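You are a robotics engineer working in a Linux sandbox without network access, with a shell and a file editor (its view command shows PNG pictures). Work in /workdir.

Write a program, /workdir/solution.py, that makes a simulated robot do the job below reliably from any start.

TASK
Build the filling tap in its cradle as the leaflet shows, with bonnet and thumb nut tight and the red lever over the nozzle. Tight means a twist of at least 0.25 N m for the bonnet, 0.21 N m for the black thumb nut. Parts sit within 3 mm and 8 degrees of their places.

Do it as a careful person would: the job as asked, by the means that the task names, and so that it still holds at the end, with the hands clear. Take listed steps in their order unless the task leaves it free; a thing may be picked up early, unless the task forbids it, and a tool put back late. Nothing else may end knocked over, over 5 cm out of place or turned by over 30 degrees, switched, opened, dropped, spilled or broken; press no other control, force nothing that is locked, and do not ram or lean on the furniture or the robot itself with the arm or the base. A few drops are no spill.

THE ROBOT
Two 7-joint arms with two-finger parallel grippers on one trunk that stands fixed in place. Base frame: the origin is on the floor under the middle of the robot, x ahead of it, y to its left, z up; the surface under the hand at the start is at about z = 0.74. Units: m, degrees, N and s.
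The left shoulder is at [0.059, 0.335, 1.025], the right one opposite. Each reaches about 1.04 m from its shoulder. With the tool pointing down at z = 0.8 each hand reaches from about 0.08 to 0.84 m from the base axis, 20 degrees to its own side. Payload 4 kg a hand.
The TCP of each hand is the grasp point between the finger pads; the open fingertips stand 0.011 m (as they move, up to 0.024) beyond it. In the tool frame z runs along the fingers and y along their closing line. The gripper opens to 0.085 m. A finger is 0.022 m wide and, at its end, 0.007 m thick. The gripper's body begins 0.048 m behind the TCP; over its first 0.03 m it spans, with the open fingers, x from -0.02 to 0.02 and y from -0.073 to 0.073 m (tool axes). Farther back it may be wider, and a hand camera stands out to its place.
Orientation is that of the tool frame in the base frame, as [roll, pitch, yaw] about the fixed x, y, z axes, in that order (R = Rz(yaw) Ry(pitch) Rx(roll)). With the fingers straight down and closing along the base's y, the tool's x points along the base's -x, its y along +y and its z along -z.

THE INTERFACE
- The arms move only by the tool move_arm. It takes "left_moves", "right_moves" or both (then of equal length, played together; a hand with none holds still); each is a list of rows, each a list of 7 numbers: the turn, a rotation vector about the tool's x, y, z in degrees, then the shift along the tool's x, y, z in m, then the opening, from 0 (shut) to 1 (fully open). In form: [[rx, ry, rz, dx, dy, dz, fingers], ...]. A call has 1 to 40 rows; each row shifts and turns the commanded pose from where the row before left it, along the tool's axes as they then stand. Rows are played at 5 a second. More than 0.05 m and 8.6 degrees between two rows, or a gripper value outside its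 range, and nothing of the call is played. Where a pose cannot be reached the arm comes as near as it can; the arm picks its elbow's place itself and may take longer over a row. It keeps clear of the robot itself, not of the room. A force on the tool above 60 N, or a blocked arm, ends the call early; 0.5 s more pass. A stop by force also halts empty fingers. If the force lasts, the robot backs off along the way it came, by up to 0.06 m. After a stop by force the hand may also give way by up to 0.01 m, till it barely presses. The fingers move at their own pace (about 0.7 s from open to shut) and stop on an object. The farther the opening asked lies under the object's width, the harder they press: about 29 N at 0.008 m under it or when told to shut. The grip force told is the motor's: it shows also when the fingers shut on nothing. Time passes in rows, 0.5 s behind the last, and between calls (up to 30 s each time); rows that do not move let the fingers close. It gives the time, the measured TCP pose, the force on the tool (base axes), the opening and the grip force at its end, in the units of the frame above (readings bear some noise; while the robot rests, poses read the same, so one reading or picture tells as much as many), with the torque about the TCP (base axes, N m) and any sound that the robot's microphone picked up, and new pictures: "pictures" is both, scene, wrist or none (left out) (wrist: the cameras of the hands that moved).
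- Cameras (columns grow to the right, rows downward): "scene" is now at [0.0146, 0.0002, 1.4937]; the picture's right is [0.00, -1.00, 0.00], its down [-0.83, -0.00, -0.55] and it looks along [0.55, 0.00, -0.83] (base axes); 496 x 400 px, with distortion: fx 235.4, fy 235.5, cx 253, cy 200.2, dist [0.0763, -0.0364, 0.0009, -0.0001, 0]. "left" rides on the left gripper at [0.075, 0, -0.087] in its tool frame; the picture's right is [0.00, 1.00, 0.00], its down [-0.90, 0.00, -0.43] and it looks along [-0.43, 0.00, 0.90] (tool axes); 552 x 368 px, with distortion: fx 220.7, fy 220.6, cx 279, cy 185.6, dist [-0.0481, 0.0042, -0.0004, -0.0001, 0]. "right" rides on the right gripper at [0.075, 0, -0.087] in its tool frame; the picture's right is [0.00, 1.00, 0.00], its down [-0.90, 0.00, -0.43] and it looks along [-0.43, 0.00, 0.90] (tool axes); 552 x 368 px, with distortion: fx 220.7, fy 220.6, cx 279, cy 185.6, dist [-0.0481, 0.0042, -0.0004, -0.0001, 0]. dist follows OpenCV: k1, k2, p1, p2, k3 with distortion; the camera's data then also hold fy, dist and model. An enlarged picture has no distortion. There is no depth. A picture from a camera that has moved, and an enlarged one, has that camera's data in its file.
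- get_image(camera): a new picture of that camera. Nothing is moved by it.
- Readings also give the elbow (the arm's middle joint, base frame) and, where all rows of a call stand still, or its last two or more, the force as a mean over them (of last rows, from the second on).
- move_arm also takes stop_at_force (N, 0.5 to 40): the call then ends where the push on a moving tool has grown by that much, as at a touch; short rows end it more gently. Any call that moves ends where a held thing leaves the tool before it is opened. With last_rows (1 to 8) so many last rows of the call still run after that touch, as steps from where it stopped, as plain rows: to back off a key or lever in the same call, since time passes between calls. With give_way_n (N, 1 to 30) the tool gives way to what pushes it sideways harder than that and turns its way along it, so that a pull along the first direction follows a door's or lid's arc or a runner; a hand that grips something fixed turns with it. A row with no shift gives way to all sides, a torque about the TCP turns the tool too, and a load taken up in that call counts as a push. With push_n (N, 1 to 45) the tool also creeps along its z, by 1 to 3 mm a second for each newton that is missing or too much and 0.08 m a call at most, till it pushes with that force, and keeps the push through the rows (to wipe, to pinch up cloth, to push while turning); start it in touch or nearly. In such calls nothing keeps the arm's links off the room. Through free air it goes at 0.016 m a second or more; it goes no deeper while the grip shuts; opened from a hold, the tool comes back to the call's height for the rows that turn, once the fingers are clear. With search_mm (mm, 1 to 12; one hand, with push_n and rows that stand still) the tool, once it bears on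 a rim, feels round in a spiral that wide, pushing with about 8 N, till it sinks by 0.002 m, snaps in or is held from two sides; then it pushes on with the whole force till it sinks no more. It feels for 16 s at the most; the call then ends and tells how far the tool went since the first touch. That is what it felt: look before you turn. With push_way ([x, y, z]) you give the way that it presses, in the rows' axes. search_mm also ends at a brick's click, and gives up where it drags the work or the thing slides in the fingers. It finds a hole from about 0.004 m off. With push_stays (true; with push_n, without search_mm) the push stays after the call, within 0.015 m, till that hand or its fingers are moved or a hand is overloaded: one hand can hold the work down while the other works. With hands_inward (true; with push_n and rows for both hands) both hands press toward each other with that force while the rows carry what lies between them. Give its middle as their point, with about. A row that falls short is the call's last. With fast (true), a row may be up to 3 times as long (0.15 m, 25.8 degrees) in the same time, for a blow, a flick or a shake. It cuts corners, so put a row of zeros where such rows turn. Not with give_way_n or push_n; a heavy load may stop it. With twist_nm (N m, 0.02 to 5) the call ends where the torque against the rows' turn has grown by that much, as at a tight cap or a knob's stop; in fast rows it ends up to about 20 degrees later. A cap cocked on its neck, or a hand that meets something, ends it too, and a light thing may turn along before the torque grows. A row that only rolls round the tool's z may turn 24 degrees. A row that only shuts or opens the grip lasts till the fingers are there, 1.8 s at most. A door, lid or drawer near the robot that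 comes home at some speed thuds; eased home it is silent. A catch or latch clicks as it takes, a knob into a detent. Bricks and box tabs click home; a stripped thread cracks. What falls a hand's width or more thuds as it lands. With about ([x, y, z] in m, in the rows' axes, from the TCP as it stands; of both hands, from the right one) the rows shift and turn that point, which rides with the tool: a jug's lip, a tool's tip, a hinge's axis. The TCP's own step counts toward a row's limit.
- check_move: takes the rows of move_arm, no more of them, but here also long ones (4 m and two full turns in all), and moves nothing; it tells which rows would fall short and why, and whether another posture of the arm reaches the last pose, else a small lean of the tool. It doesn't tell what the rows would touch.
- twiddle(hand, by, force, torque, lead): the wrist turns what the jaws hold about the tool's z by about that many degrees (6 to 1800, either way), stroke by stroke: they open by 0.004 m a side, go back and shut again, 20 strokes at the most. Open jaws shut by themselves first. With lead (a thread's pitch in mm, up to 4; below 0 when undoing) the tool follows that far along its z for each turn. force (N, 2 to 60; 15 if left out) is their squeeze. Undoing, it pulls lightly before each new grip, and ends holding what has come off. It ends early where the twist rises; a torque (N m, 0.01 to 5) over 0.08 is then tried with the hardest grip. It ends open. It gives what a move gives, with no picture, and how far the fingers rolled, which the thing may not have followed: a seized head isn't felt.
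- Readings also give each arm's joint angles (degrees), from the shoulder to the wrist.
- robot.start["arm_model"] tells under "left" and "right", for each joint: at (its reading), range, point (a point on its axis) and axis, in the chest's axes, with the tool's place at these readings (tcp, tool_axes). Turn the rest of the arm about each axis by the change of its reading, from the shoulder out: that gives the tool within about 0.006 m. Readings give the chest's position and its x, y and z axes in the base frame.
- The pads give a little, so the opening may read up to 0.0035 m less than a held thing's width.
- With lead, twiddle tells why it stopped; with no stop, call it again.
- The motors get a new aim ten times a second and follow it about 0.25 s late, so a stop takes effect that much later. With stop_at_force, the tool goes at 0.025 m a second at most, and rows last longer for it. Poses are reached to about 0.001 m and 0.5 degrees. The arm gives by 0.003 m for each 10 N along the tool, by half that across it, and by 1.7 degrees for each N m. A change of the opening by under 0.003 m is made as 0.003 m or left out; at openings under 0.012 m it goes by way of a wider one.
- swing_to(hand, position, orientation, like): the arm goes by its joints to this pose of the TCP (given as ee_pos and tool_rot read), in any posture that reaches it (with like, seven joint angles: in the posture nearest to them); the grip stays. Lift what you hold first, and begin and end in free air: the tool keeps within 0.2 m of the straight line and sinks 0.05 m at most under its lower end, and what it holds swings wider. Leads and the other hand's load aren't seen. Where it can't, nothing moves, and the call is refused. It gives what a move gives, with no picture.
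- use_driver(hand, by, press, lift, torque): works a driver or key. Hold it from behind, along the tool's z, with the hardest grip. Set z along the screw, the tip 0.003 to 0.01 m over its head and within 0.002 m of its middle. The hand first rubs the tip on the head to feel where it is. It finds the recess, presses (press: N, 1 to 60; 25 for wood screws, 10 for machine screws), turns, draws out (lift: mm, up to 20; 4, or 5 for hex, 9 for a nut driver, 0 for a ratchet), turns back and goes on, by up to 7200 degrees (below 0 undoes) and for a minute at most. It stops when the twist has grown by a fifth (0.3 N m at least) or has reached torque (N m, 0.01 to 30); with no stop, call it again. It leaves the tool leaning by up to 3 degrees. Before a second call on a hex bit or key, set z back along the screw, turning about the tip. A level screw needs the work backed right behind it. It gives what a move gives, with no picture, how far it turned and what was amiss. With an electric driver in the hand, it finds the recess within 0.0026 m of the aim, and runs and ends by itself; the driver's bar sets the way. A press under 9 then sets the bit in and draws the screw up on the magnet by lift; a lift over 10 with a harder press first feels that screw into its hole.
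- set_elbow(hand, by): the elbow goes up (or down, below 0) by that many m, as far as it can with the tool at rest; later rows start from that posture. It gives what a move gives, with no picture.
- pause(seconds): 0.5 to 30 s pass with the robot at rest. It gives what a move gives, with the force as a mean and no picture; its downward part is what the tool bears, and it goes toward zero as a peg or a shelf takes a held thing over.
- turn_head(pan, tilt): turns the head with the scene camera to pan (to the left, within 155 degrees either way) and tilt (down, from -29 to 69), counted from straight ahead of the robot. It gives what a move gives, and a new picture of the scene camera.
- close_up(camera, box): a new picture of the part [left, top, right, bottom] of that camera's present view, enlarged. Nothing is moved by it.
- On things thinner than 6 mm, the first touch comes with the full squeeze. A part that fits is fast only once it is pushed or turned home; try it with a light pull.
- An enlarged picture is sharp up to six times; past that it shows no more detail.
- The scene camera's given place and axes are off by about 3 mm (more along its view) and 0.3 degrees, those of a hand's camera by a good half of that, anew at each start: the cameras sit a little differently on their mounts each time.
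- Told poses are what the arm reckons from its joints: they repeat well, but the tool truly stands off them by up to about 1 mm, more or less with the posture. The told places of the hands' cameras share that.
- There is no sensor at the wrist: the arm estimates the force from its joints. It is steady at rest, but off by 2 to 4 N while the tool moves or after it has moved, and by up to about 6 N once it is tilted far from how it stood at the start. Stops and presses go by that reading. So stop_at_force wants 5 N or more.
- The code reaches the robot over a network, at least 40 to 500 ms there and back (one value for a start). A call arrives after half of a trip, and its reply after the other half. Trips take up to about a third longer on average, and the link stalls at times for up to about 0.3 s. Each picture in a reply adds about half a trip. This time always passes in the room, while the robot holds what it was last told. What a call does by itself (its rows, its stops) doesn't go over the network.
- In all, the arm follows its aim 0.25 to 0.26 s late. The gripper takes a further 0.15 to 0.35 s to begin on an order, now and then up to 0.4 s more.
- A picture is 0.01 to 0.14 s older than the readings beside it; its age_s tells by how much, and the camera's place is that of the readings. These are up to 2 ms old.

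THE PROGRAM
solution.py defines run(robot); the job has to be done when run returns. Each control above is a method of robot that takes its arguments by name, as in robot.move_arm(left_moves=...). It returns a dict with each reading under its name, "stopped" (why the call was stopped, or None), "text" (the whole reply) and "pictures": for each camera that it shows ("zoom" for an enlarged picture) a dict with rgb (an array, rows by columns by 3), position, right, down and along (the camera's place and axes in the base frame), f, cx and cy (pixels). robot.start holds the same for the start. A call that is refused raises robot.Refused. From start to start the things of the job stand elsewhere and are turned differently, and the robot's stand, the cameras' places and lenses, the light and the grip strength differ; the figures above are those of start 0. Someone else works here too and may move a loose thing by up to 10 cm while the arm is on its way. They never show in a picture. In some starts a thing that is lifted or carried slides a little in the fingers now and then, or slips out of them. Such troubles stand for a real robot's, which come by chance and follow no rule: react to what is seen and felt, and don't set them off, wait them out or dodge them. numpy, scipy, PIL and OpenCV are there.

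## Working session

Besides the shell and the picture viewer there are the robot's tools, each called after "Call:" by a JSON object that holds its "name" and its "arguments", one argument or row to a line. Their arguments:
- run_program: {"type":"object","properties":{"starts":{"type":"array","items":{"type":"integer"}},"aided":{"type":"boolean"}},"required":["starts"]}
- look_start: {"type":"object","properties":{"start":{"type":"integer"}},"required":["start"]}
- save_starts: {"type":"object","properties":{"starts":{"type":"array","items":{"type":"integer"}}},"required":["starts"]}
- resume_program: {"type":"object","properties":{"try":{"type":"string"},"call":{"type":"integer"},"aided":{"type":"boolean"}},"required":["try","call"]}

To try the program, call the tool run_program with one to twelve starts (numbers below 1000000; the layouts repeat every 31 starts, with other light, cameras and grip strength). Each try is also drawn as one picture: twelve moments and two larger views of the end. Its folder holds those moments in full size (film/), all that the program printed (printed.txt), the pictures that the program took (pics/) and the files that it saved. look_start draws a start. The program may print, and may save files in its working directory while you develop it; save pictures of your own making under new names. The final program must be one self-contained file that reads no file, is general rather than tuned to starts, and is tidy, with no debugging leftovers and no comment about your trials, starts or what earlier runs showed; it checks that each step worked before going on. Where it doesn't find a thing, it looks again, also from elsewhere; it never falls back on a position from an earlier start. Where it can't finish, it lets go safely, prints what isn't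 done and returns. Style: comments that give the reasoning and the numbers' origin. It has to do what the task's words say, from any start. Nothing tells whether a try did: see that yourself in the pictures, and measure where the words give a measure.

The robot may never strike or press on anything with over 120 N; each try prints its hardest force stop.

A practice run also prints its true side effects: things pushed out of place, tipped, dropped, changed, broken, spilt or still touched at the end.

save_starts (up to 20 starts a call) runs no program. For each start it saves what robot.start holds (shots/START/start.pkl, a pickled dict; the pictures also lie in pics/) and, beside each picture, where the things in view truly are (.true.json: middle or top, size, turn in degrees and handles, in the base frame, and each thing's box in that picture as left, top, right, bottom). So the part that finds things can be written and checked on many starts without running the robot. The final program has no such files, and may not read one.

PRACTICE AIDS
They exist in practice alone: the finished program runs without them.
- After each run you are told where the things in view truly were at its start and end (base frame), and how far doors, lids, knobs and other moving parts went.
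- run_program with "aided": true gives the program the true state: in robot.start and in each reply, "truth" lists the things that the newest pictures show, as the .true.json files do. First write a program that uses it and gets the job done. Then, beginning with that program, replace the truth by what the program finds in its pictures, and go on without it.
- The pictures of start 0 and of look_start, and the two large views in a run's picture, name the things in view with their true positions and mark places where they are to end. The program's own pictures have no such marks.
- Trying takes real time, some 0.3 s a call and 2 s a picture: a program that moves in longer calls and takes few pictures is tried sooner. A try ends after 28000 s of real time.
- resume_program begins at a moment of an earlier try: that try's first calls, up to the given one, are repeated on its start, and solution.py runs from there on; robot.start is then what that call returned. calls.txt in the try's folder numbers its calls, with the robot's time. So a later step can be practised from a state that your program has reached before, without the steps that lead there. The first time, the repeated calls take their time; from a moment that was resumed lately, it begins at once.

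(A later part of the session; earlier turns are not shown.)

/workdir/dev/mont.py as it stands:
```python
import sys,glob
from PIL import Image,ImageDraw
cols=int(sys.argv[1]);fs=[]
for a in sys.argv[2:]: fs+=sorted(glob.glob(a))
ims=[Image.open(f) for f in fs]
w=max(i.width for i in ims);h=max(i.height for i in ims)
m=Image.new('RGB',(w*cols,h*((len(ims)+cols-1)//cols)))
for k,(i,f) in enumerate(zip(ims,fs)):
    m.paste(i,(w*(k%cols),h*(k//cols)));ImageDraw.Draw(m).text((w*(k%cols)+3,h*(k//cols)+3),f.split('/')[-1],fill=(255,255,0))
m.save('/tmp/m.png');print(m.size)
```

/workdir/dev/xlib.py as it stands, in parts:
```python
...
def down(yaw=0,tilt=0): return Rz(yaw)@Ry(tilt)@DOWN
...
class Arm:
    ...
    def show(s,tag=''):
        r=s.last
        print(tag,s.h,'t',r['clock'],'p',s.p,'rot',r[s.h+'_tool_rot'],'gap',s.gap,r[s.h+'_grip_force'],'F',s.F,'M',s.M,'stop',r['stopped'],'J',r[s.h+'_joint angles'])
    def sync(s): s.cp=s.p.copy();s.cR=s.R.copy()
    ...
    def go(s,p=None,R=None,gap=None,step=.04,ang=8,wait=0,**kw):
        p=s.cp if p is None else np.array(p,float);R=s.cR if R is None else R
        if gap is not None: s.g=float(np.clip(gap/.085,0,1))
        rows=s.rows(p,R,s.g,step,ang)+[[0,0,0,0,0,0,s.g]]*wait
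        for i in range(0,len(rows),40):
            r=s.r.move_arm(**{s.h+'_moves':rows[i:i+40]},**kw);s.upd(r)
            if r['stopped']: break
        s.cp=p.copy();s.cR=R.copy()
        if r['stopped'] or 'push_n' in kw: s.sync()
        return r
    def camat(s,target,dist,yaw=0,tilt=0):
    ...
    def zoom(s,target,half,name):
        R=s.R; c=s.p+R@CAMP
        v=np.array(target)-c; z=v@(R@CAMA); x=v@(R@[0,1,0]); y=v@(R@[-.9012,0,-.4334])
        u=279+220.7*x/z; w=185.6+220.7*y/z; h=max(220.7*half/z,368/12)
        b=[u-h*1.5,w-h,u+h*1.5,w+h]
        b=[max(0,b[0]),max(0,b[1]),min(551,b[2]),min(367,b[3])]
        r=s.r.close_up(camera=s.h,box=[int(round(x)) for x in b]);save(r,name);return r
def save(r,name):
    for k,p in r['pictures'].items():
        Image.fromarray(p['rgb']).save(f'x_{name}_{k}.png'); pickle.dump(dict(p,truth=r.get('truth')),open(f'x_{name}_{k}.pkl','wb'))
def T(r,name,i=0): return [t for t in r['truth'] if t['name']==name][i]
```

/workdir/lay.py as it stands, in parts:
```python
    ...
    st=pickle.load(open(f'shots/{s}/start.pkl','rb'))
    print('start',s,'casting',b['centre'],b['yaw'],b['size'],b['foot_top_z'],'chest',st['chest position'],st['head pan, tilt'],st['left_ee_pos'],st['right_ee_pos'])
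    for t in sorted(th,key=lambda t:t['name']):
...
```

Call:
{"name": "run_program", "arguments": {
  "starts": [0],
  "aided": true
}}

```text
start 0: the program ran to its end; ended at 44 s after 42 calls; force stops 0; side effects: none; picture: runs/004_start0/film.png
truly, at the start (base frame, m): seat ring middle [0.567, 0.175, 0.766], turned -90.0 degrees; seat ring middle [0.567, 0.12, 0.766], turned -90.0 degrees; ball stem middle [0.524, -0.024, 0.8], turned -154.0 degrees; bonnet gasket middle [0.736, 0.155, 0.76], turned -90.0 degrees; stem packing middle [0.513, 0.053, 0.755], turned 12.0 degrees; gland collar middle [0.623, 0.099, 0.753], turned -84.0 degrees; lever washer middle [0.561, -0.075, 0.759], turned -90.0 degrees; red lever middle [0.561, -0.193, 0.762], turned -90.0 degrees; bonnet middle [0.679, -0.244, 0.762], turned -115.0 degrees; black thumb nut middle [0.736, -0.079, 0.756], turned 124.0 degrees; valve casting middle [0.661, -0.051, 0.796], turned -90.0 degrees; green work board middle [0.651, -0.05, 0.761], turned -90.0 degrees
truly, at the end (base frame, m): seat ring middle [0.567, 0.175, 0.766], turned -90.0 degrees; seat ring middle [0.567, 0.12, 0.766], turned -90.0 degrees; ball stem middle [0.524, -0.024, 0.8], turned -154.0 degrees; bonnet gasket middle [0.736, 0.155, 0.76], turned -90.0 degrees; stem packing middle [0.513, 0.053, 0.755], turned 12.0 degrees; gland collar middle [0.623, 0.099, 0.753], turned -84.0 degrees; lever washer middle [0.561, -0.075, 0.759], turned -90.0 degrees; red lever middle [0.561, -0.193, 0.762], turned -90.0 degrees; bonnet middle [0.679, -0.244, 0.762], turned -115.0 degrees; black thumb nut middle [0.736, -0.079, 0.756], turned 124.0 degrees; valve casting middle [0.661, -0.051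, 0.796], turned -90.0 degrees; green work board middle [0.651, -0.05, 0.761], turned -90.0 degrees
0.04 -0.04  0.03] stop None J [1.8, 44.0, -53.7, 79.9, 75.7, 56.9, 104.9]
c right t 13.5 p [ 0.6371 -0.0451  0.9578] rot [180.0, -10.7, -180.0] gap 0.0853 0.1 F [-1.3  0.2  0.8] M [-0.19 -0.15  0.11] stop None J [23.6, 71.4, -54.6, 2.5, 48.7, 116.7, 152.3]
c right t 16.2 p [ 0.5886 -0.0462  0.9469] rot [179.8, 15.1, -179.9] gap 0.0853 0.0 F [-1.5 -0.8  1. ] M [-0.07 -0.18  0.05] stop None J [3.0, 48.1, -59.4, 76.9, 55.1, 70.6, 114.0]
c right t 19.9 p [ 0.6036 -0.0617  0.9501] rot [-166.1, 5.4, -110.4] gap 0.0853 0.1 F [-1.3 -1.8  0.9] M [ 0.13 -0.04  0.01] stop None J [-2.0, 71.6, -100.8, 74.9, 89.2, 100.8, 175.5]
c right t 21.7 p [ 0.5934 -0.0955  0.9342] rot [-164.5, 24.9, -105.0] gap 0.0853 0.1 F [-2.9 -0.4  0.2] M [-0.02 -0.12 -0.03] stop None J [-20.9, 79.9, -109.7, 99.0, 94.8, 84.8, 171.6]
ball stem right t 27.1 p [0.409  0.0515 0.9385] rot [174.0, 29.2, 156.5] gap 0.0853 0.1 F [-1.4 -0.2  1.6] M [ 0.04 -0.01  0.12] stop None J [23.3, 57.7, -82.1, 95.7, 82.3, 97.8, 43.7]
bonnet right t 29.9 p [ 0.4827 -0.2104  0.9188] rot [173.9, 29.1, 156.5] gap 0.0853 0.0 F [-2.1  0.   1.5] M [ 0.03  0.03 -0.04] stop None J [-24.1, 58.0, -95.8, 123.8, 87.9, 87.8, 56.5]
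red lever right t 31.9 p [ 0.394  -0.1199  0.8958] rot [174.0, 29.3, 156.5] gap 0.0853 0.0 F [-2.2 -1.1  0.6] M [ 0.19 -0.13  0.18] stop None J [0.5, 55.0, -88.9, 127.0, 82.6, 90.5, 32.4]
black thumb nut right t 34.4 p [ 0.5934 -0.0767  0.9423] rot [174.1, 29.0, 156.6] gap 0.0853 0.1 F [-2.3 -0.9  0.7] M [ 0.06 -0.08  0.15] stop None J [-2.9, 61.3, -85.3, 91.4, 90.7, 89.5, 70.7]
lever washer right t 36.5 p [ 0.4355 -0.0099  0.903 ] rot [174.0, 29.4, 156.5] gap 0.0853 0.1 F [-1.2 -0.4  1.3] M [0.   0.16 0.02] stop None J [13.4, 59.8, -83.1, 106.3, 86.1, 94.3, 41.6]
gland collar right t 38.7 p [0.5481 0.1207 0.9259] rot [172.6, 29.3, 156.8] gap 0.0853 0.0 F [-5.6 -8.4 -1.3] M [ 0.92 -0.62  0.91] stop None J [26.2, 65.7, -76.5, 68.9, 92.2, 92.4, 67.1]
stem packing right t 40.6 p [0.4329 0.1201 0.8984] rot [173.9, 29.2, 156.5] gap 0.0853 0.2 F [-1.2 -1.2  1.3] M [0.1  0.01 0.1 ] stop None J [31.1, 65.3, -77.8, 83.3, 89.2, 97.4, 48.1]
seat ring right t 42.4 p [0.4793 0.1703 0.9163] rot [174.1, 29.1, 156.6] gap 0.0853 0.1 F [-1.  -1.5 -0.6] M [ 0.1  -0.11  0.1 ] stop None J [36.3, 67.2, -75.8, 65.3, 91.4, 97.3, 61.2]
bonnet gasket right t 44.0 p [0.5024 0.1593 0.9231] rot [174.2, 32.4, 157.8] gap 0.0853 0.0 F [-18.1   8.   -1.4] M [-1.09 -2.03  0.1 ] stop None J [35.1, 66.2, -73.7, 66.3, 92.9, 96.3, 63.2]
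```

```bash
cd /workdir; head -5 runs/004_start0/printed.txt; head -20 runs/004_start0/calls.txt | cut -c1-400; python3 dev/mont.py 3 'runs/004_start0/x_l*.png'
```

```text
a right t 1.9 p [ 0.5502 -0.0504  1.0487] rot [-179.7, 19.8, 179.9] gap 0.0853 0.0 F [-1.1 -1.2  0.2] M [ 0.18 -0.06  0.11] stop None J [1.4, 37.7, -65.1, 77.4, 52.1, 77.6, 113.1]
a right t 3.7 p [ 0.72   -0.0495  0.9787] rot [180.0, 24.9, 179.9] gap 0.0853 0.0 F [-0.8 -0.9  0.4] M [ 0.06  0.   -0.04] stop None J [6.8, 54.4, -56.7, 57.1, 63.2, 71.6, 124.6]
a right t 5.4 p [ 0.705  -0.0698  1.0096] rot [179.8, 39.9, 179.8] gap 0.0853 0.1 F [-2.8 -0.4  1.4] M [ 0.04 -0.04  0.03] stop None J [1.8, 44.0, -53.7, 79.9, 75.7, 56.9, 104.9]
c right t 13.5 p [ 0.6371 -0.0451  0.9578] rot [180.0, -10.7, -180.0] gap 0.0853 0.1 F [-1.3  0.2  0.8] M [-0.19 -0.15  0.11] stop None J [23.6, 71.4, -54.6, 2.5, 48.7, 116.7, 152.3]
c right t 16.2 p [ 0.5886 -0.0462  0.9469] rot [179.8, 15.1, -179.9] gap 0.0853 0.0 F [-1.5 -0.8  1. ] M [-0.07 -0.18  0.05] stop None J [3.0, 48.1, -59.4, 76.9, 55.1, 70.6, 114.0]
1 1.9 s move_arm
2 3.7 s move_arm
3 3.9 s get_image
4 5.4 s move_arm
5 5.6 s get_image
6 6.1 s close_up
7 6.5 s close_up
8 6.9 s close_up
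9 7.4 s close_up
10 7.8 s close_up
11 8.3 s close_up
12 8.7 s close_up
13 9.2 s close_up
14 9.6 s close_up
15 11.5 s move_arm
16 13.5 s move_arm
17 13.7 s close_up
18 16.2 s move_arm
19 16.5 s close_up
20 19.9 s move_arm
(1656, 1116)
```

View /tmp/m.png

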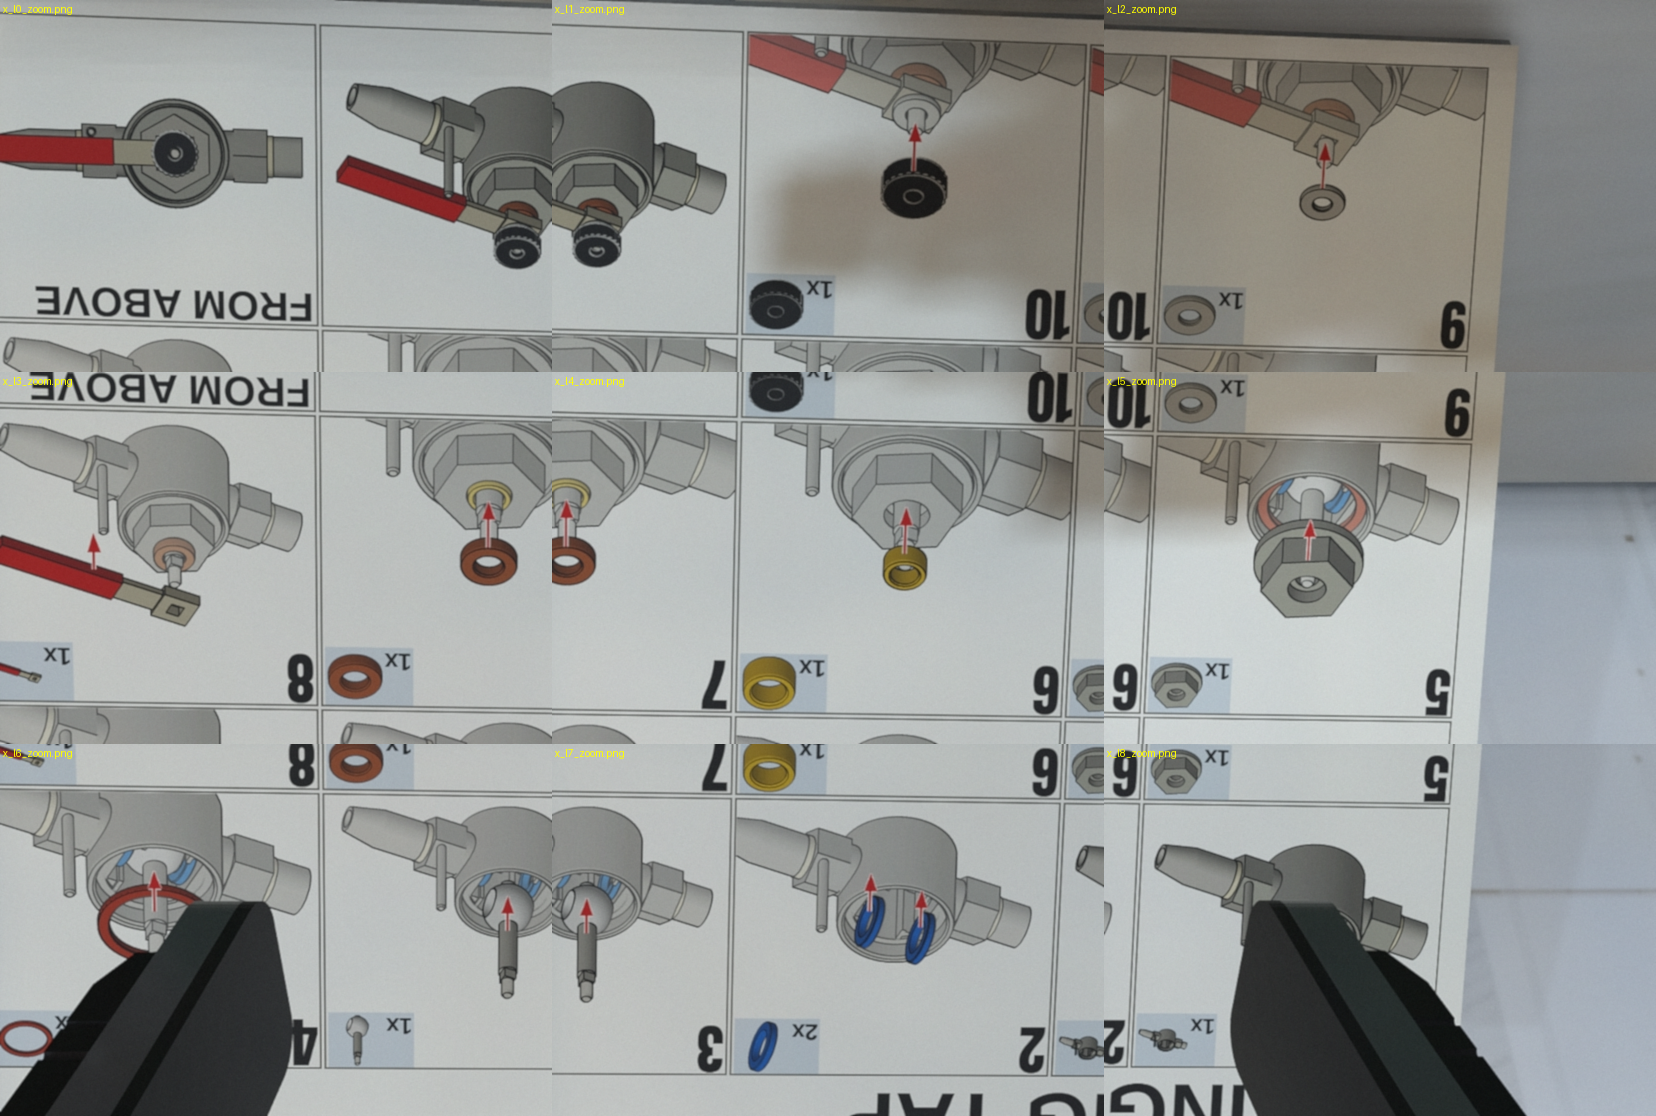

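```bash
cd /workdir; python3 dev/mont.py 3 'runs/004_start0/x_c[012]*.png' 'runs/004_start0/x_p*.png'
```

```text
(1656, 1488)
```

View /tmp/m.png

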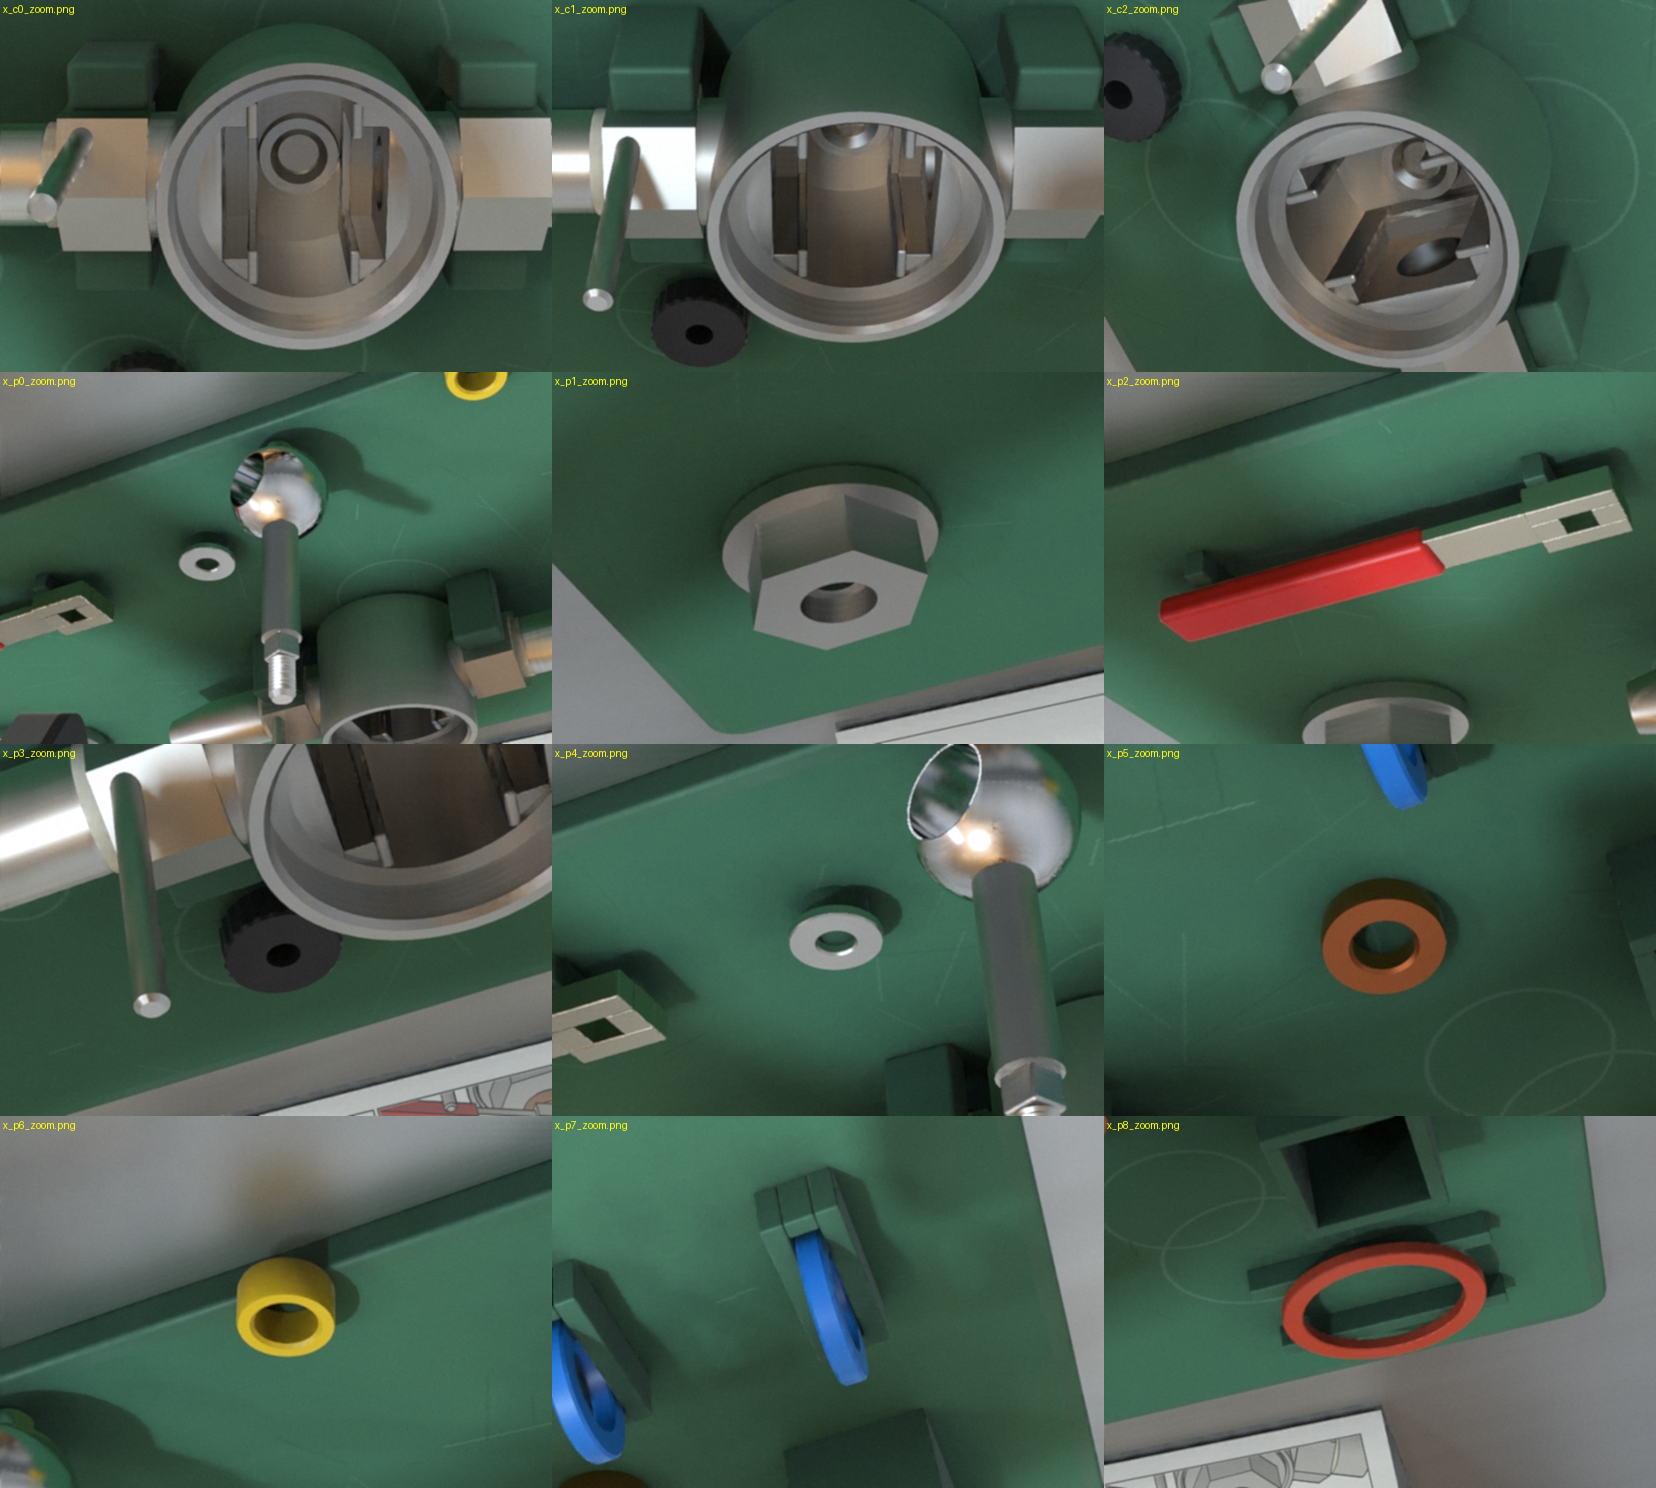

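```bash
cd /workdir; python3 - <<'EOF'
s=open('dev/xlib.py').read()
s=s.replace("""        if r['stopped'] or 'push_n' in kw: s.sync()
        return r""","""        if r['stopped'] or 'push_n' in kw or np.linalg.norm(s.p-s.cp)>.004 or Rot.from_matrix(s.R.T@s.cR).magnitude()>.03: print('  (resync)',r['text'][:300].split('clock')[0]);s.sync()
        return r""")
open('dev/xlib.py','w').write(s)
EOF
cat > dev/e2.py <<'EOF'
def run(robot):
    L=Arm(robot,'left');A=Arm(robot,'right');s=robot.start
    L.go([.35,.50,1.05],down(-30));L.show('park')
    C=np.array([.611,-.05,.81])
    r=robot.check_move(right_moves=[[0,0,0,-.5,0,0,1]]);print({k:v for k,v in r.items() if k!='truth'})
    r=robot.check_move(right_moves=[[0,0,-100,0,0,0,1],[0,0,-100,0,0,0,1]]);print(r['text'])
    r=robot.check_move(right_moves=[[0,0,100,0,0,0,1],[0,0,100,0,0,0,1]]);print(r['text'])
    k=0
    for yaw in (45,0,-45,-90,-135,-180,-225,-270):
        R=down(yaw)
        for j,(off,z) in enumerate(((.075,.90),(0,.885))):
            if j==1 and yaw%90: continue
            p=np.array([C[0],C[1],z])-R@[off,0,0]
            A.go(p,R,wait=2);A.show(f'c{yaw} {p}')
            A.zoom(C-[0,0,.01*j],.039,f'c{k:02d}');k+=1
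    A.go([.55,-.05,.95],down(-180))
    A.go([.55,-.05,.95],down(-90))
    c=np.array(T(s,'ball stem')['centre']);
    A.go([.55,-.05,.95],down(-10))
EOF
cat dev/xlib.py dev/e2.py > solution.py
```

```text
(no output)
```

Call:
{"name": "run_program", "arguments": {
  "starts": [9],
  "aided": true
}}

```text
start 9: the program ran to its end; ended at 41 s after 31 calls; force stops 0; side effects: none; picture: runs/005_start9/film.png
truly, at the start (base frame, m): seat ring middle [0.517, 0.175, 0.766], turned -90.0 degrees; seat ring middle [0.517, 0.12, 0.766], turned -90.0 degrees; ball stem middle [0.572, 0.199, 0.8], turned -54.0 degrees; bonnet gasket middle [0.686, 0.155, 0.76], turned -90.0 degrees; stem packing middle [0.469, 0.08, 0.755], turned -175.0 degrees; gland collar middle [0.477, -0.005, 0.753], turned -164.0 degrees; lever washer middle [0.511, -0.075, 0.759], turned -90.0 degrees; red lever middle [0.511, -0.193, 0.762], turned -90.0 degrees; bonnet middle [0.711, -0.129, 0.762], turned 36.0 degrees; black thumb nut middle [0.608, -0.187, 0.756], turned -78.0 degrees; valve casting middle [0.611, -0.051, 0.796], turned -90.0 degrees; green work board middle [0.601, -0.05, 0.761], turned -90.0 degrees
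truly, at the end (base frame, m): seat ring middle [0.517, 0.175, 0.766], turned -90.0 degrees; seat ring middle [0.517, 0.12, 0.766], turned -90.0 degrees; ball stem middle [0.572, 0.199, 0.8], turned -54.0 degrees; bonnet gasket middle [0.686, 0.155, 0.76], turned -90.0 degrees; stem packing middle [0.469, 0.08, 0.755], turned -175.0 degrees; gland collar middle [0.477, -0.005, 0.753], turned -164.0 degrees; lever washer middle [0.511, -0.075, 0.759], turned -90.0 degrees; red lever middle [0.511, -0.193, 0.762], turned -90.0 degrees; bonnet middle [0.711, -0.129, 0.762], turned 36.0 degrees; black thumb nut middle [0.608, -0.187, 0.756], turned -78.0 degrees; valve casting middle [0.611, -0.051, 0.796], turned -90.0 degrees; green work board middle [0.601, -0.05, 0.761], turned -90.0 degrees; tap leaflet middle [0.869, -0.027, 0.873], turned -90.0 degrees
e arm reaches the last pose)
every row is in reach
  (resync) 
c45 [0.664 0.003 0.9  ] right t 8.0 p [ 0.6567 -0.0015  0.9045] rot [179.9, 0.2, -136.3] gap 0.0852 0.1 F [ 0.8 -0.5  0.7] M [-0.02  0.24  0.18] stop None J [16.5, 77.9, -101.8, 31.2, 93.7, 106.3, 175.3]
c0 [ 0.686 -0.05   0.9  ] right t 10.4 p [ 0.6857 -0.0504  0.9005] rot [-179.8, 0.1, -179.9] gap 0.0852 0.0 F [-0.4  0.2  0.1] M [-0.2  -0.04  0.12] stop None J [12.8, 77.9, -100.4, 28.9, 93.4, 105.7, 137.8]
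c0 [ 0.611 -0.05   0.885] right t 12.4 p [ 0.6099 -0.0505  0.8857] rot [-179.8, 0.1, -179.9] gap 0.0852 0.1 F [ 2.3 -1.2  1.2] M [0.16 0.3  0.02] stop None J [2.9, 76.7, -95.2, 58.0, 81.6, 101.4, 117.8]
c-45 [ 0.664 -0.103  0.9  ] right t 14.8 p [ 0.6637 -0.1032  0.9009] rot [179.9, 0.1, 135.2] gap 0.0852 0.1 F [1.3 0.9 1.3] M [-0.29  0.37  0.21] stop None J [0.7, 74.9, -92.2, 47.4, 80.3, 101.6, 85.8]
c-90 [ 0.611 -0.125  0.9  ] right t 17.3 p [ 0.6101 -0.1248  0.9011] rot [-179.9, 0.1, 90.0] gap 0.0852 0.0 F [ 0.7 -1.5  1.3] M [0.31 0.16 0.12] stop None J [-7.1, 73.0, -92.5, 65.1, 75.4, 99.5, 30.4]
c-90 [ 0.611 -0.05   0.885] right t 18.9 p [ 0.6107 -0.0498  0.8855] rot [-179.9, 0.2, 90.0] gap 0.0852 0.1 F [1.3 0.4 0.7] M [-0.29  0.04 -0.05] stop None J [2.9, 74.5, -90.1, 57.4, 76.9, 98.6, 28.7]
c-135 [ 0.558 -0.103  0.9  ] right t 21.4 p [ 0.557  -0.1028  0.9009] rot [179.9, -0.1, 45.2] gap 0.0852 0.0 F [ 1.2 -0.9 -1. ] M [0.12 0.04 0.01] stop None J [-7.8, 69.6, -90.0, 75.9, 70.3, 94.9, -23.8]
c-180 [ 0.536 -0.05   0.9  ] right t 23.8 p [ 0.5356 -0.0499  0.9013] rot [179.9, 0.0, 0.2] gap 0.0852 0.0 F [ 1.5 -1.4  0.4] M [ 0.15 -0.04  0.08] stop None J [-1.2, 66.0, -83.6, 74.4, 65.2, 90.8, -71.8]
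c-180 [ 0.611 -0.05   0.885] right t 25.4 p [ 0.6104 -0.05    0.8854] rot [179.9, 0.1, 0.2] gap 0.0852 0.0 F [ 0.3 -0.3  1.5] M [-0.17 -0.08 -0.14] stop None J [2.9, 70.3, -80.7, 57.6, 68.5, 93.1, -59.3]
c-225 [0.558 0.003 0.9  ] right t 28.0 p [0.5572 0.0025 0.9007] rot [180.0, -0.1, -45.0] gap 0.0852 0.1 F [ 1.9 -2.9  0.5] M [0.3  0.21 0.21] stop None J [7.9, 65.5, -76.1, 62.3, 62.2, 90.0, -112.2]
c-270 [0.611 0.025 0.9  ] right t 30.4 p [0.61   0.0247 0.9004] rot [180.0, 0.1, -89.8] gap 0.0852 0.0 F [ 1.1 -1.1 -0.4] M [0.04 0.1  0.18] stop None J [15.7, 67.1, -66.9, 43.5, 57.9, 91.9, -144.9]
c-270 [ 0.611 -0.05   0.885] right t 32.0 p [ 0.6104 -0.0497  0.8862] rot [-179.8, -0.1, -89.9] gap 0.0852 0.0 F [ 0.3 -0.8  1.2] M [0.09 0.05 0.17] stop None J [3.9, 65.5, -70.0, 58.0, 59.1, 87.4, -146.7]
```

```bash
cd /workdir; d=$(ls -d runs/*start9|tail -1); head -14 $d/printed.txt | cut -c1-1200;  python3 dev/mont.py 3 "$d/x_c*.png"
```

```text
  (resync) 
park left t 3.1 p [0.374  0.396  1.0687] rot [179.4, 0.3, 160.0] gap 0.0852 0.1 F [ 0.   0.1 -0.8] M [-0.06  0.04 -0.11] stop stopped in row 8 (left hand): the arm was blocked (upper arm on something outside); the commanded pose is now the measured one J [-78.5, 29.4, -99.6, 99.4, 29.6, 86.1, 175.5]
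{'stopped': None, 'text': 'right hand would fall short: row 1 (row 1: joint 4, 6 at its end (1 is at the shoulder); short by 0.25 m and 0.0 degrees; no clear posture reaches the last pose from here)', 'right hand would fall short': 'row 1 (row 1: joint 4, 6 at its end (1 is at the shoulder); short by 0.25 m and 0.0 degrees; no clear posture reaches the last pose from here)', 'pictures': {}}
right hand would fall short: row 1, 2 (row 1: joint 6, 7 at its end (1 is at the shoulder); short by 0.002 m and 20.0 degrees; another posture of the arm reaches the last pose)
every row is in reach
  (resync) 
c45 [0.664 0.003 0.9  ] right t 8.0 p [ 0.6567 -0.0015  0.9045] rot [179.9, 0.2, -136.3] gap 0.0852 0.1 F [ 0.8 -0.5  0.7] M [-0.02  0.24  0.18] stop None J [16.5, 77.9, -101.8, 31.2, 93.7, 106.3, 175.3]
c0 [ 0.686 -0.05   0.9  ] right t 10.4 p [ 0.6857 -0.0504  0.9005] rot [-179.8, 0.1, -179.9] gap 0.0852 0.0 F [-0.4  0.2  0.1] M [-0.2  -0.04  0.12] stop None J [12.8, 77.9, -100.4, 28.9, 93.4, 105.7, 137.8]
c0 [ 0.611 -0.05   0.885] right t 12.4 p [ 0.6099 -0.0505  0.8857] rot [-179.8, 0.1, -179.9] gap 0.0852 0.1 F [ 2.3 -1.2  1.2] M [0.16 0.3  0.02] stop None J [2.9, 76.7, -95.2, 58.0, 81.6, 101.4, 117.8]
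c-45 [ 0.664 -0.103  0.9  ] right t 14.8 p [ 0.6637 -0.1032  0.9009] rot [179.9, 0.1, 135.2] gap 0.0852 0.1 F [1.3 0.9 1.3] M [-0.29  0.37  0.21] stop None J [0.7, 74.9, -92.2, 47.4, 80.3, 101.6, 85.8]
c-90 [ 0.611 -0.125  0.9  ] right t 17.3 p [ 0.6101 -0.1248  0.9011] rot [-179.9, 0.1, 90.0] gap 0.0852 0.0 F [ 0.7 -1.5  1.3] M [0.31 0.16 0.12] stop None J [-7.1, 73.0, -92.5, 65.1, 75.4, 99.5, 30.4]
c-90 [ 0.611 -0.05   0.885] right t 18.9 p [ 0.6107 -0.0498  0.8855] rot [-179.9, 0.2, 90.0] gap 0.0852 0.1 F [1.3 0.4 0.7] M [-0.29  0.04 -0.05] stop None J [2.9, 74.5, -90.1, 57.4, 76.9, 98.6, 28.7]
c-135 [ 0.558 -0.103  0.9  ] right t 21.4 p [ 0.557  -0.1028  0.9009] rot [179.9, -0.1, 45.2] gap 0.0852 0.0 F [ 1.2 -0.9 -1. ] M [0.12 0.04 0.01] stop None J [-7.8, 69.6, -90.0, 75.9, 70.3, 94.9, -23.8]
c-180 [ 0.536 -0.05   0.9  ] right t 23.8 p [ 0.5356 -0.0499  0.9013] rot [179.9, 0.0, 0.2] gap 0.0852 0.0 F [ 1.5 -1.4  0.4] M [ 0.15 -0.04  0.08] stop None J [-1.2, 66.0, -83.6, 74.4, 65.2, 90.8, -71.8]
(1656, 1488)
```

View /tmp/m.png

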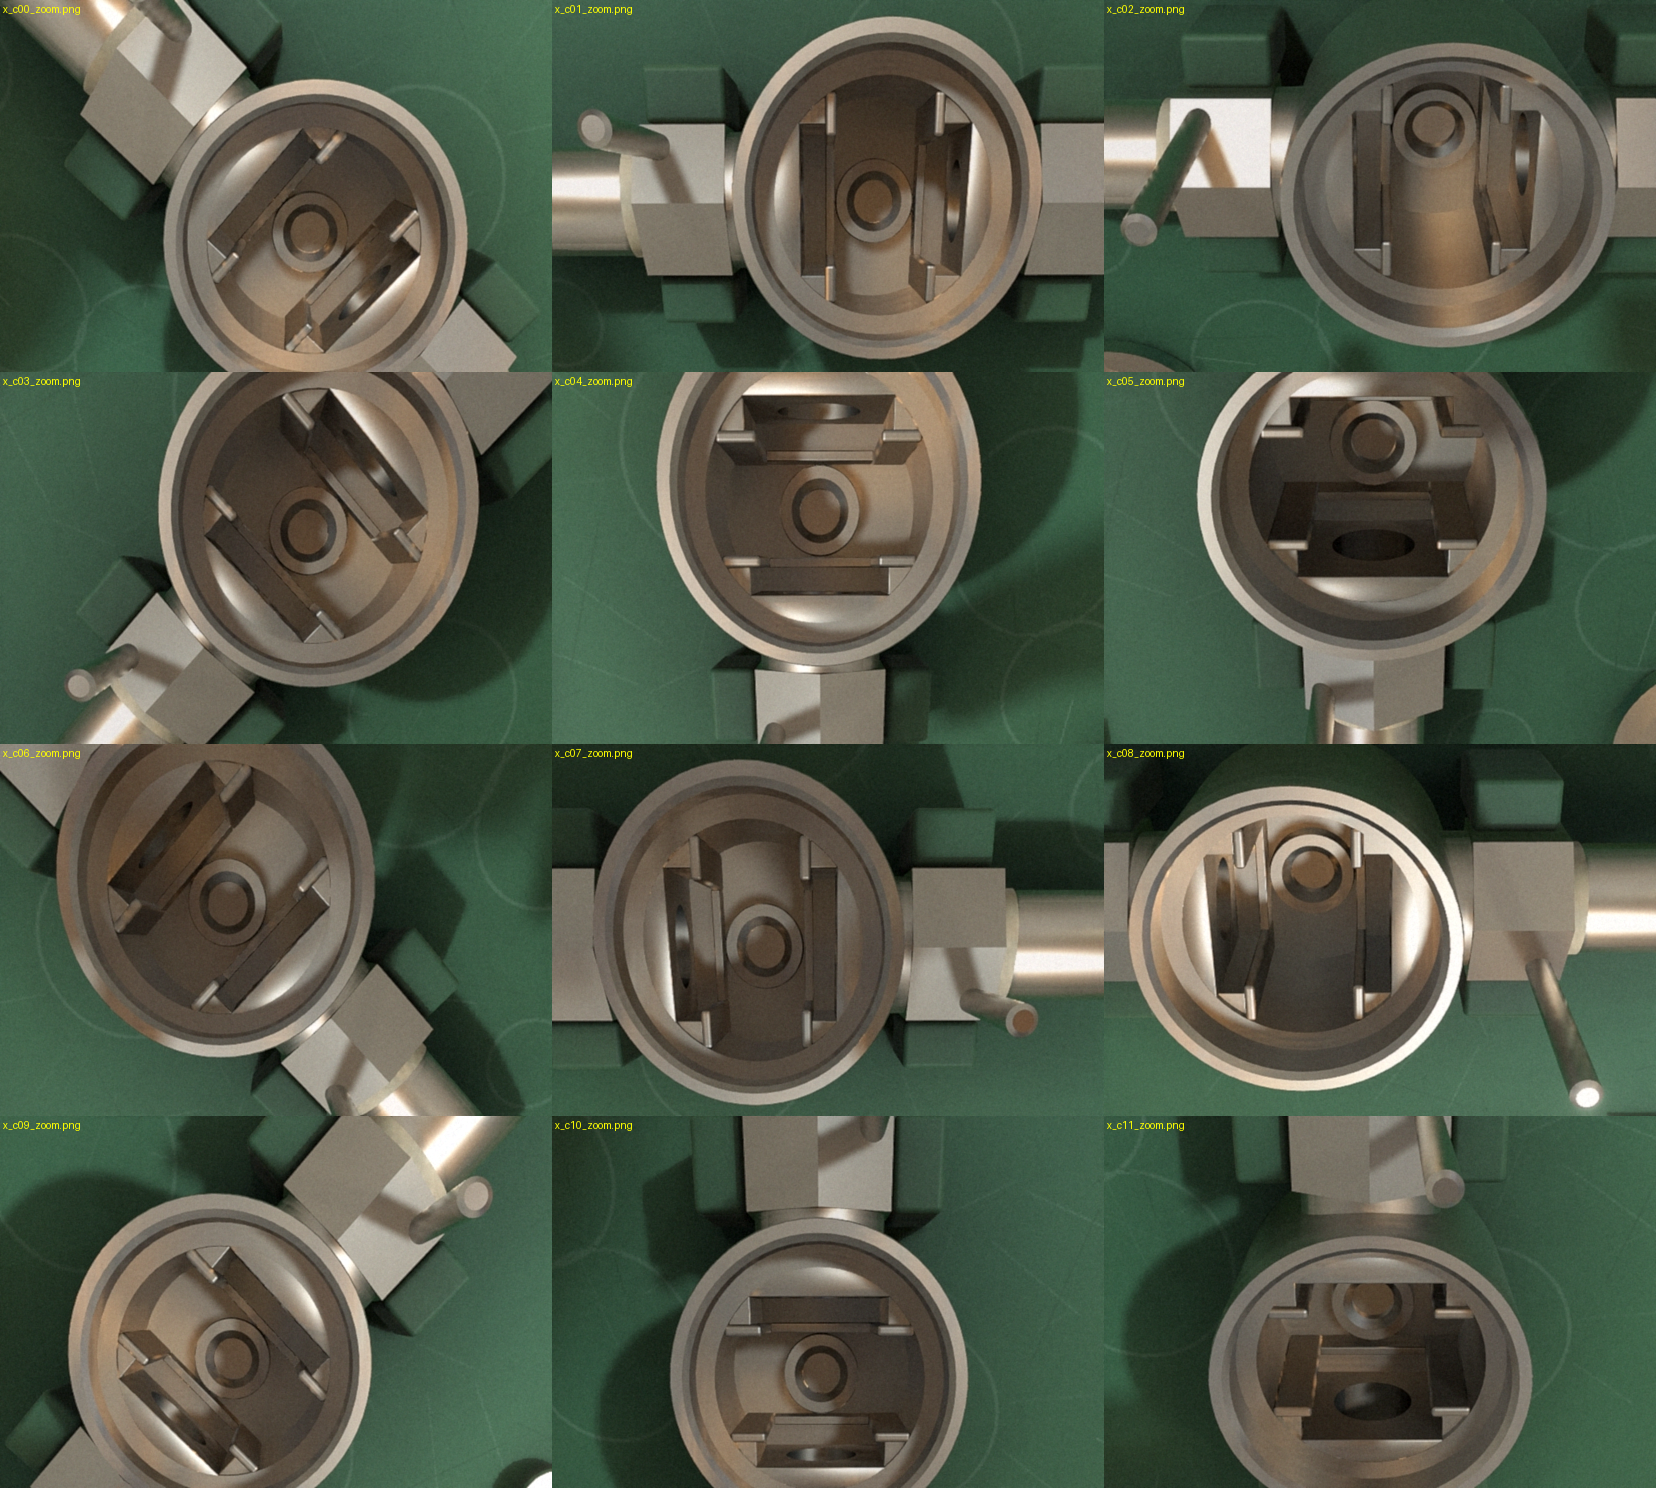

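```bash
cd /workdir; cat > dev/vis.py <<'EOF'
import numpy as np,cv2,pickle,glob
from scipy.spatial.transform import Rotation as Rot
from scipy.optimize import least_squares
from scipy.ndimage import map_coordinates,gaussian_filter
from PIL import Image,ImageDraw
np.set_printoptions(precision=4,suppress=True,linewidth=200)
class V:
    def __init__(s,p,cal=None):
        if isinstance(p,str): s.name=p;p=pickle.load(open(p,'rb'))
        s.d=p;s.rgb=p['rgb'];s.R0=np.array([p['right'],p['down'],p['along']]).T
        u,_,vt=np.linalg.svd(s.R0);s.R0=u@vt
        s.c0=np.array(p['position']);s.f=p['f'];s.cx=p['cx'];s.cy=p['cy'];s.set(np.zeros(6) if cal is None else cal)
        s.sm=gaussian_filter(s.rgb.astype(float),(1,1,0))
    def set(s,cal):
        s.c=s.c0+s.R0@cal[:3];s.R=s.R0@Rot.from_rotvec(cal[3:]).as_matrix()
    def proj(s,P):
        q=(np.asarray(P)-s.c)@s.R
        return np.stack([s.cx+s.f*q[...,0]/q[...,2],s.cy+s.f*q[...,1]/q[...,2]],-1)
    def ray(s,uv):
        uv=np.asarray(uv,float)
        return np.stack([(uv[...,0]-s.cx)/s.f,(uv[...,1]-s.cy)/s.f,np.ones(uv.shape[:-1])],-1)@s.R.T
    def onz(s,uv,z):
        d=s.ray(uv);return s.c+d*((z-s.c[2])/d[...,2])[...,None]
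    def plane(s,o,ex,ey,half,res=1e-4):
        hx,hy=(half,half) if np.isscalar(half) else half
        a=np.arange(-hx,hx+1e-9,res);b=np.arange(-hy,hy+1e-9,res)
        P=np.array(o)+a[None,:,None]*np.array(ex)-b[:,None,None]*np.array(ey)
        uv=s.proj(P).astype(np.float32)
        return cv2.remap(s.rgb,uv[...,0],uv[...,1],cv2.INTER_CUBIC)
def grid(im,half,res,step=.005):
    hx,hy=(half,half) if np.isscalar(half) else half
    I=Image.fromarray(im);d=ImageDraw.Draw(I,'RGBA')
    for k in range(-60,61):
        x=(k*step+hx)/res;y=(hy-k*step)/res
        c=(255,255,0,110) if k%2==0 else (0,255,255,50)
        if 0<=x<I.width: d.line([x,0,x,I.height],fill=c);d.text((x+2,2),str(int(round(k*step*1000))),fill=(255,255,0))
        if 0<=y<I.height: d.line([0,y,I.width,y],fill=c);d.text((2,y+1),str(int(round(k*step*1000))),fill=(255,255,0))
    return np.array(I)
def circ(c,r,n=120):
    a=np.linspace(0,2*np.pi,n,endpoint=False)
    return np.array(c)+r*np.stack([np.cos(a),np.sin(a),0*a],1)
def edges(v,P,w,green=False):
    uv=v.proj(P);t=np.roll(uv,-1,0)-np.roll(uv,1,0);t/=np.linalg.norm(t,axis=1)[:,None];n=np.stack([t[:,1],-t[:,0]],1)
    n*=np.sign(((uv-uv.mean(0))*n).sum(1))[:,None]
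    s=np.arange(-w,w+.01,.25);q=uv[:,None]+s[None,:,None]*n[:,None]
    I=np.stack([map_coordinates(v.sm[...,k],[q[...,1],q[...,0]],order=1,cval=np.nan) for k in range(3)],-1)
    if green: g=np.gradient(I[...,1]-I[...,0]*1.2,axis=1)
    else: g=np.linalg.norm(np.gradient(I,axis=1),axis=2)
    ok=~np.isnan(g).any(1);g=np.nan_to_num(g);k=g.argmax(1)
    ok&=(k>0)&(k<len(s)-1)&(g.max(1)>.5)
    return (uv+s[k][:,None]*n)[ok]
EOF
cat > dev/m1.py <<'EOF'
from vis import *
vs=[V(f) for f in sorted(glob.glob('../runs/005_start9/x_c*.pkl'))]
x=np.array([.611,-.035,.812,.035,0,0,0,0,0,0])
for w in (25,20,10,5,3,2):
    E=[]
    for v in vs: v.set(x[4:]);E.append(edges(v,circ(x[:3],x[3]),w,w>4))
    def res(x):
        o=[]
        for v,e in zip(vs,E):
            v.set(x[4:]);o.append((np.linalg.norm(v.onz(e,x[2])[:,:2]-x[:2],axis=1)-x[3])*1000)
        return np.concatenate(o+[x[4:7]*1000/2*.5,x[7:]/.003*.5])
    r=least_squares(res,x,loss='cauchy',f_scale=.03*w,x_scale=.001);x=r.x
    print(w,x*1000,np.median(abs(r.fun)))
for v,e in zip(vs,E):
    v.set(x[4:])
    r=least_squares(lambda y:(np.linalg.norm(v.onz(e,y[2])[:,:2]-y[:2],axis=1)-x[3])*1000,x[:3],loss='cauchy',f_scale=.05,x_scale=.001)
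    print(r.x*1000,len(e),np.median(abs(r.fun)))
np.save('cal9.npy',x)
EOF
cd dev; python3 m1.py
```

```text
25 [611.4532 -34.0094 809.417   34.6271   1.9282  -0.3353  -1.9894  -0.9929  -0.0298   3.3034] 0.10485003047043875
20 [611.4439 -34.0115 809.8652  34.6215   2.0067  -0.1366  -2.3831  -0.9913  -0.4052   3.1268] 0.10128352268991281
10 [611.4364 -33.9645 846.764   34.6199   1.8586  15.8338 -35.667   -0.7389   0.0299   4.1067] 0.08391934318149538
5 [611.437  -33.9462 852.5935  34.6171   1.8314  18.381  -40.9246  -0.5418   0.1305   4.3142] 0.08209195062747893
3 [611.4437 -33.9585 847.8267  34.5991   1.8452  16.3379 -36.6291  -0.5319   0.1318   4.3848] 0.08867370679007858
2 [611.4422 -33.9576 849.4004  34.5932   1.87    17.024  -38.0328  -0.4715  -0.0412   4.4325] 0.07062385776768904
[611.4727 -34.0541 849.4795] 93 0.044644871706737976
[611.2163 -33.9822 849.4968] 119 0.035516038687885554
[611.4897 -33.834  849.368 ] 115 0.03432352747787665
[611.6939 -33.9175 849.2716] 92 0.04485071116812345
[611.4383 -33.8833 849.4333] 85 0.028882301562727086
[611.3979 -33.8058 849.4515] 92 0.028821250513823282
[611.3742 -34.2516 849.299 ] 85 0.049544380757514384
[611.4084 -34.0826 849.51  ] 115 0.04174294721631666
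[611.3862 -33.984  849.3672] 118 0.02638392228790365
[611.4343 -33.8095 849.3792] 92 0.043194062063926786
[611.5248 -33.9409 849.829 ] 87 0.029409584924700027
[611.5135 -33.9743 849.3132] 91 0.0283902591962093
```

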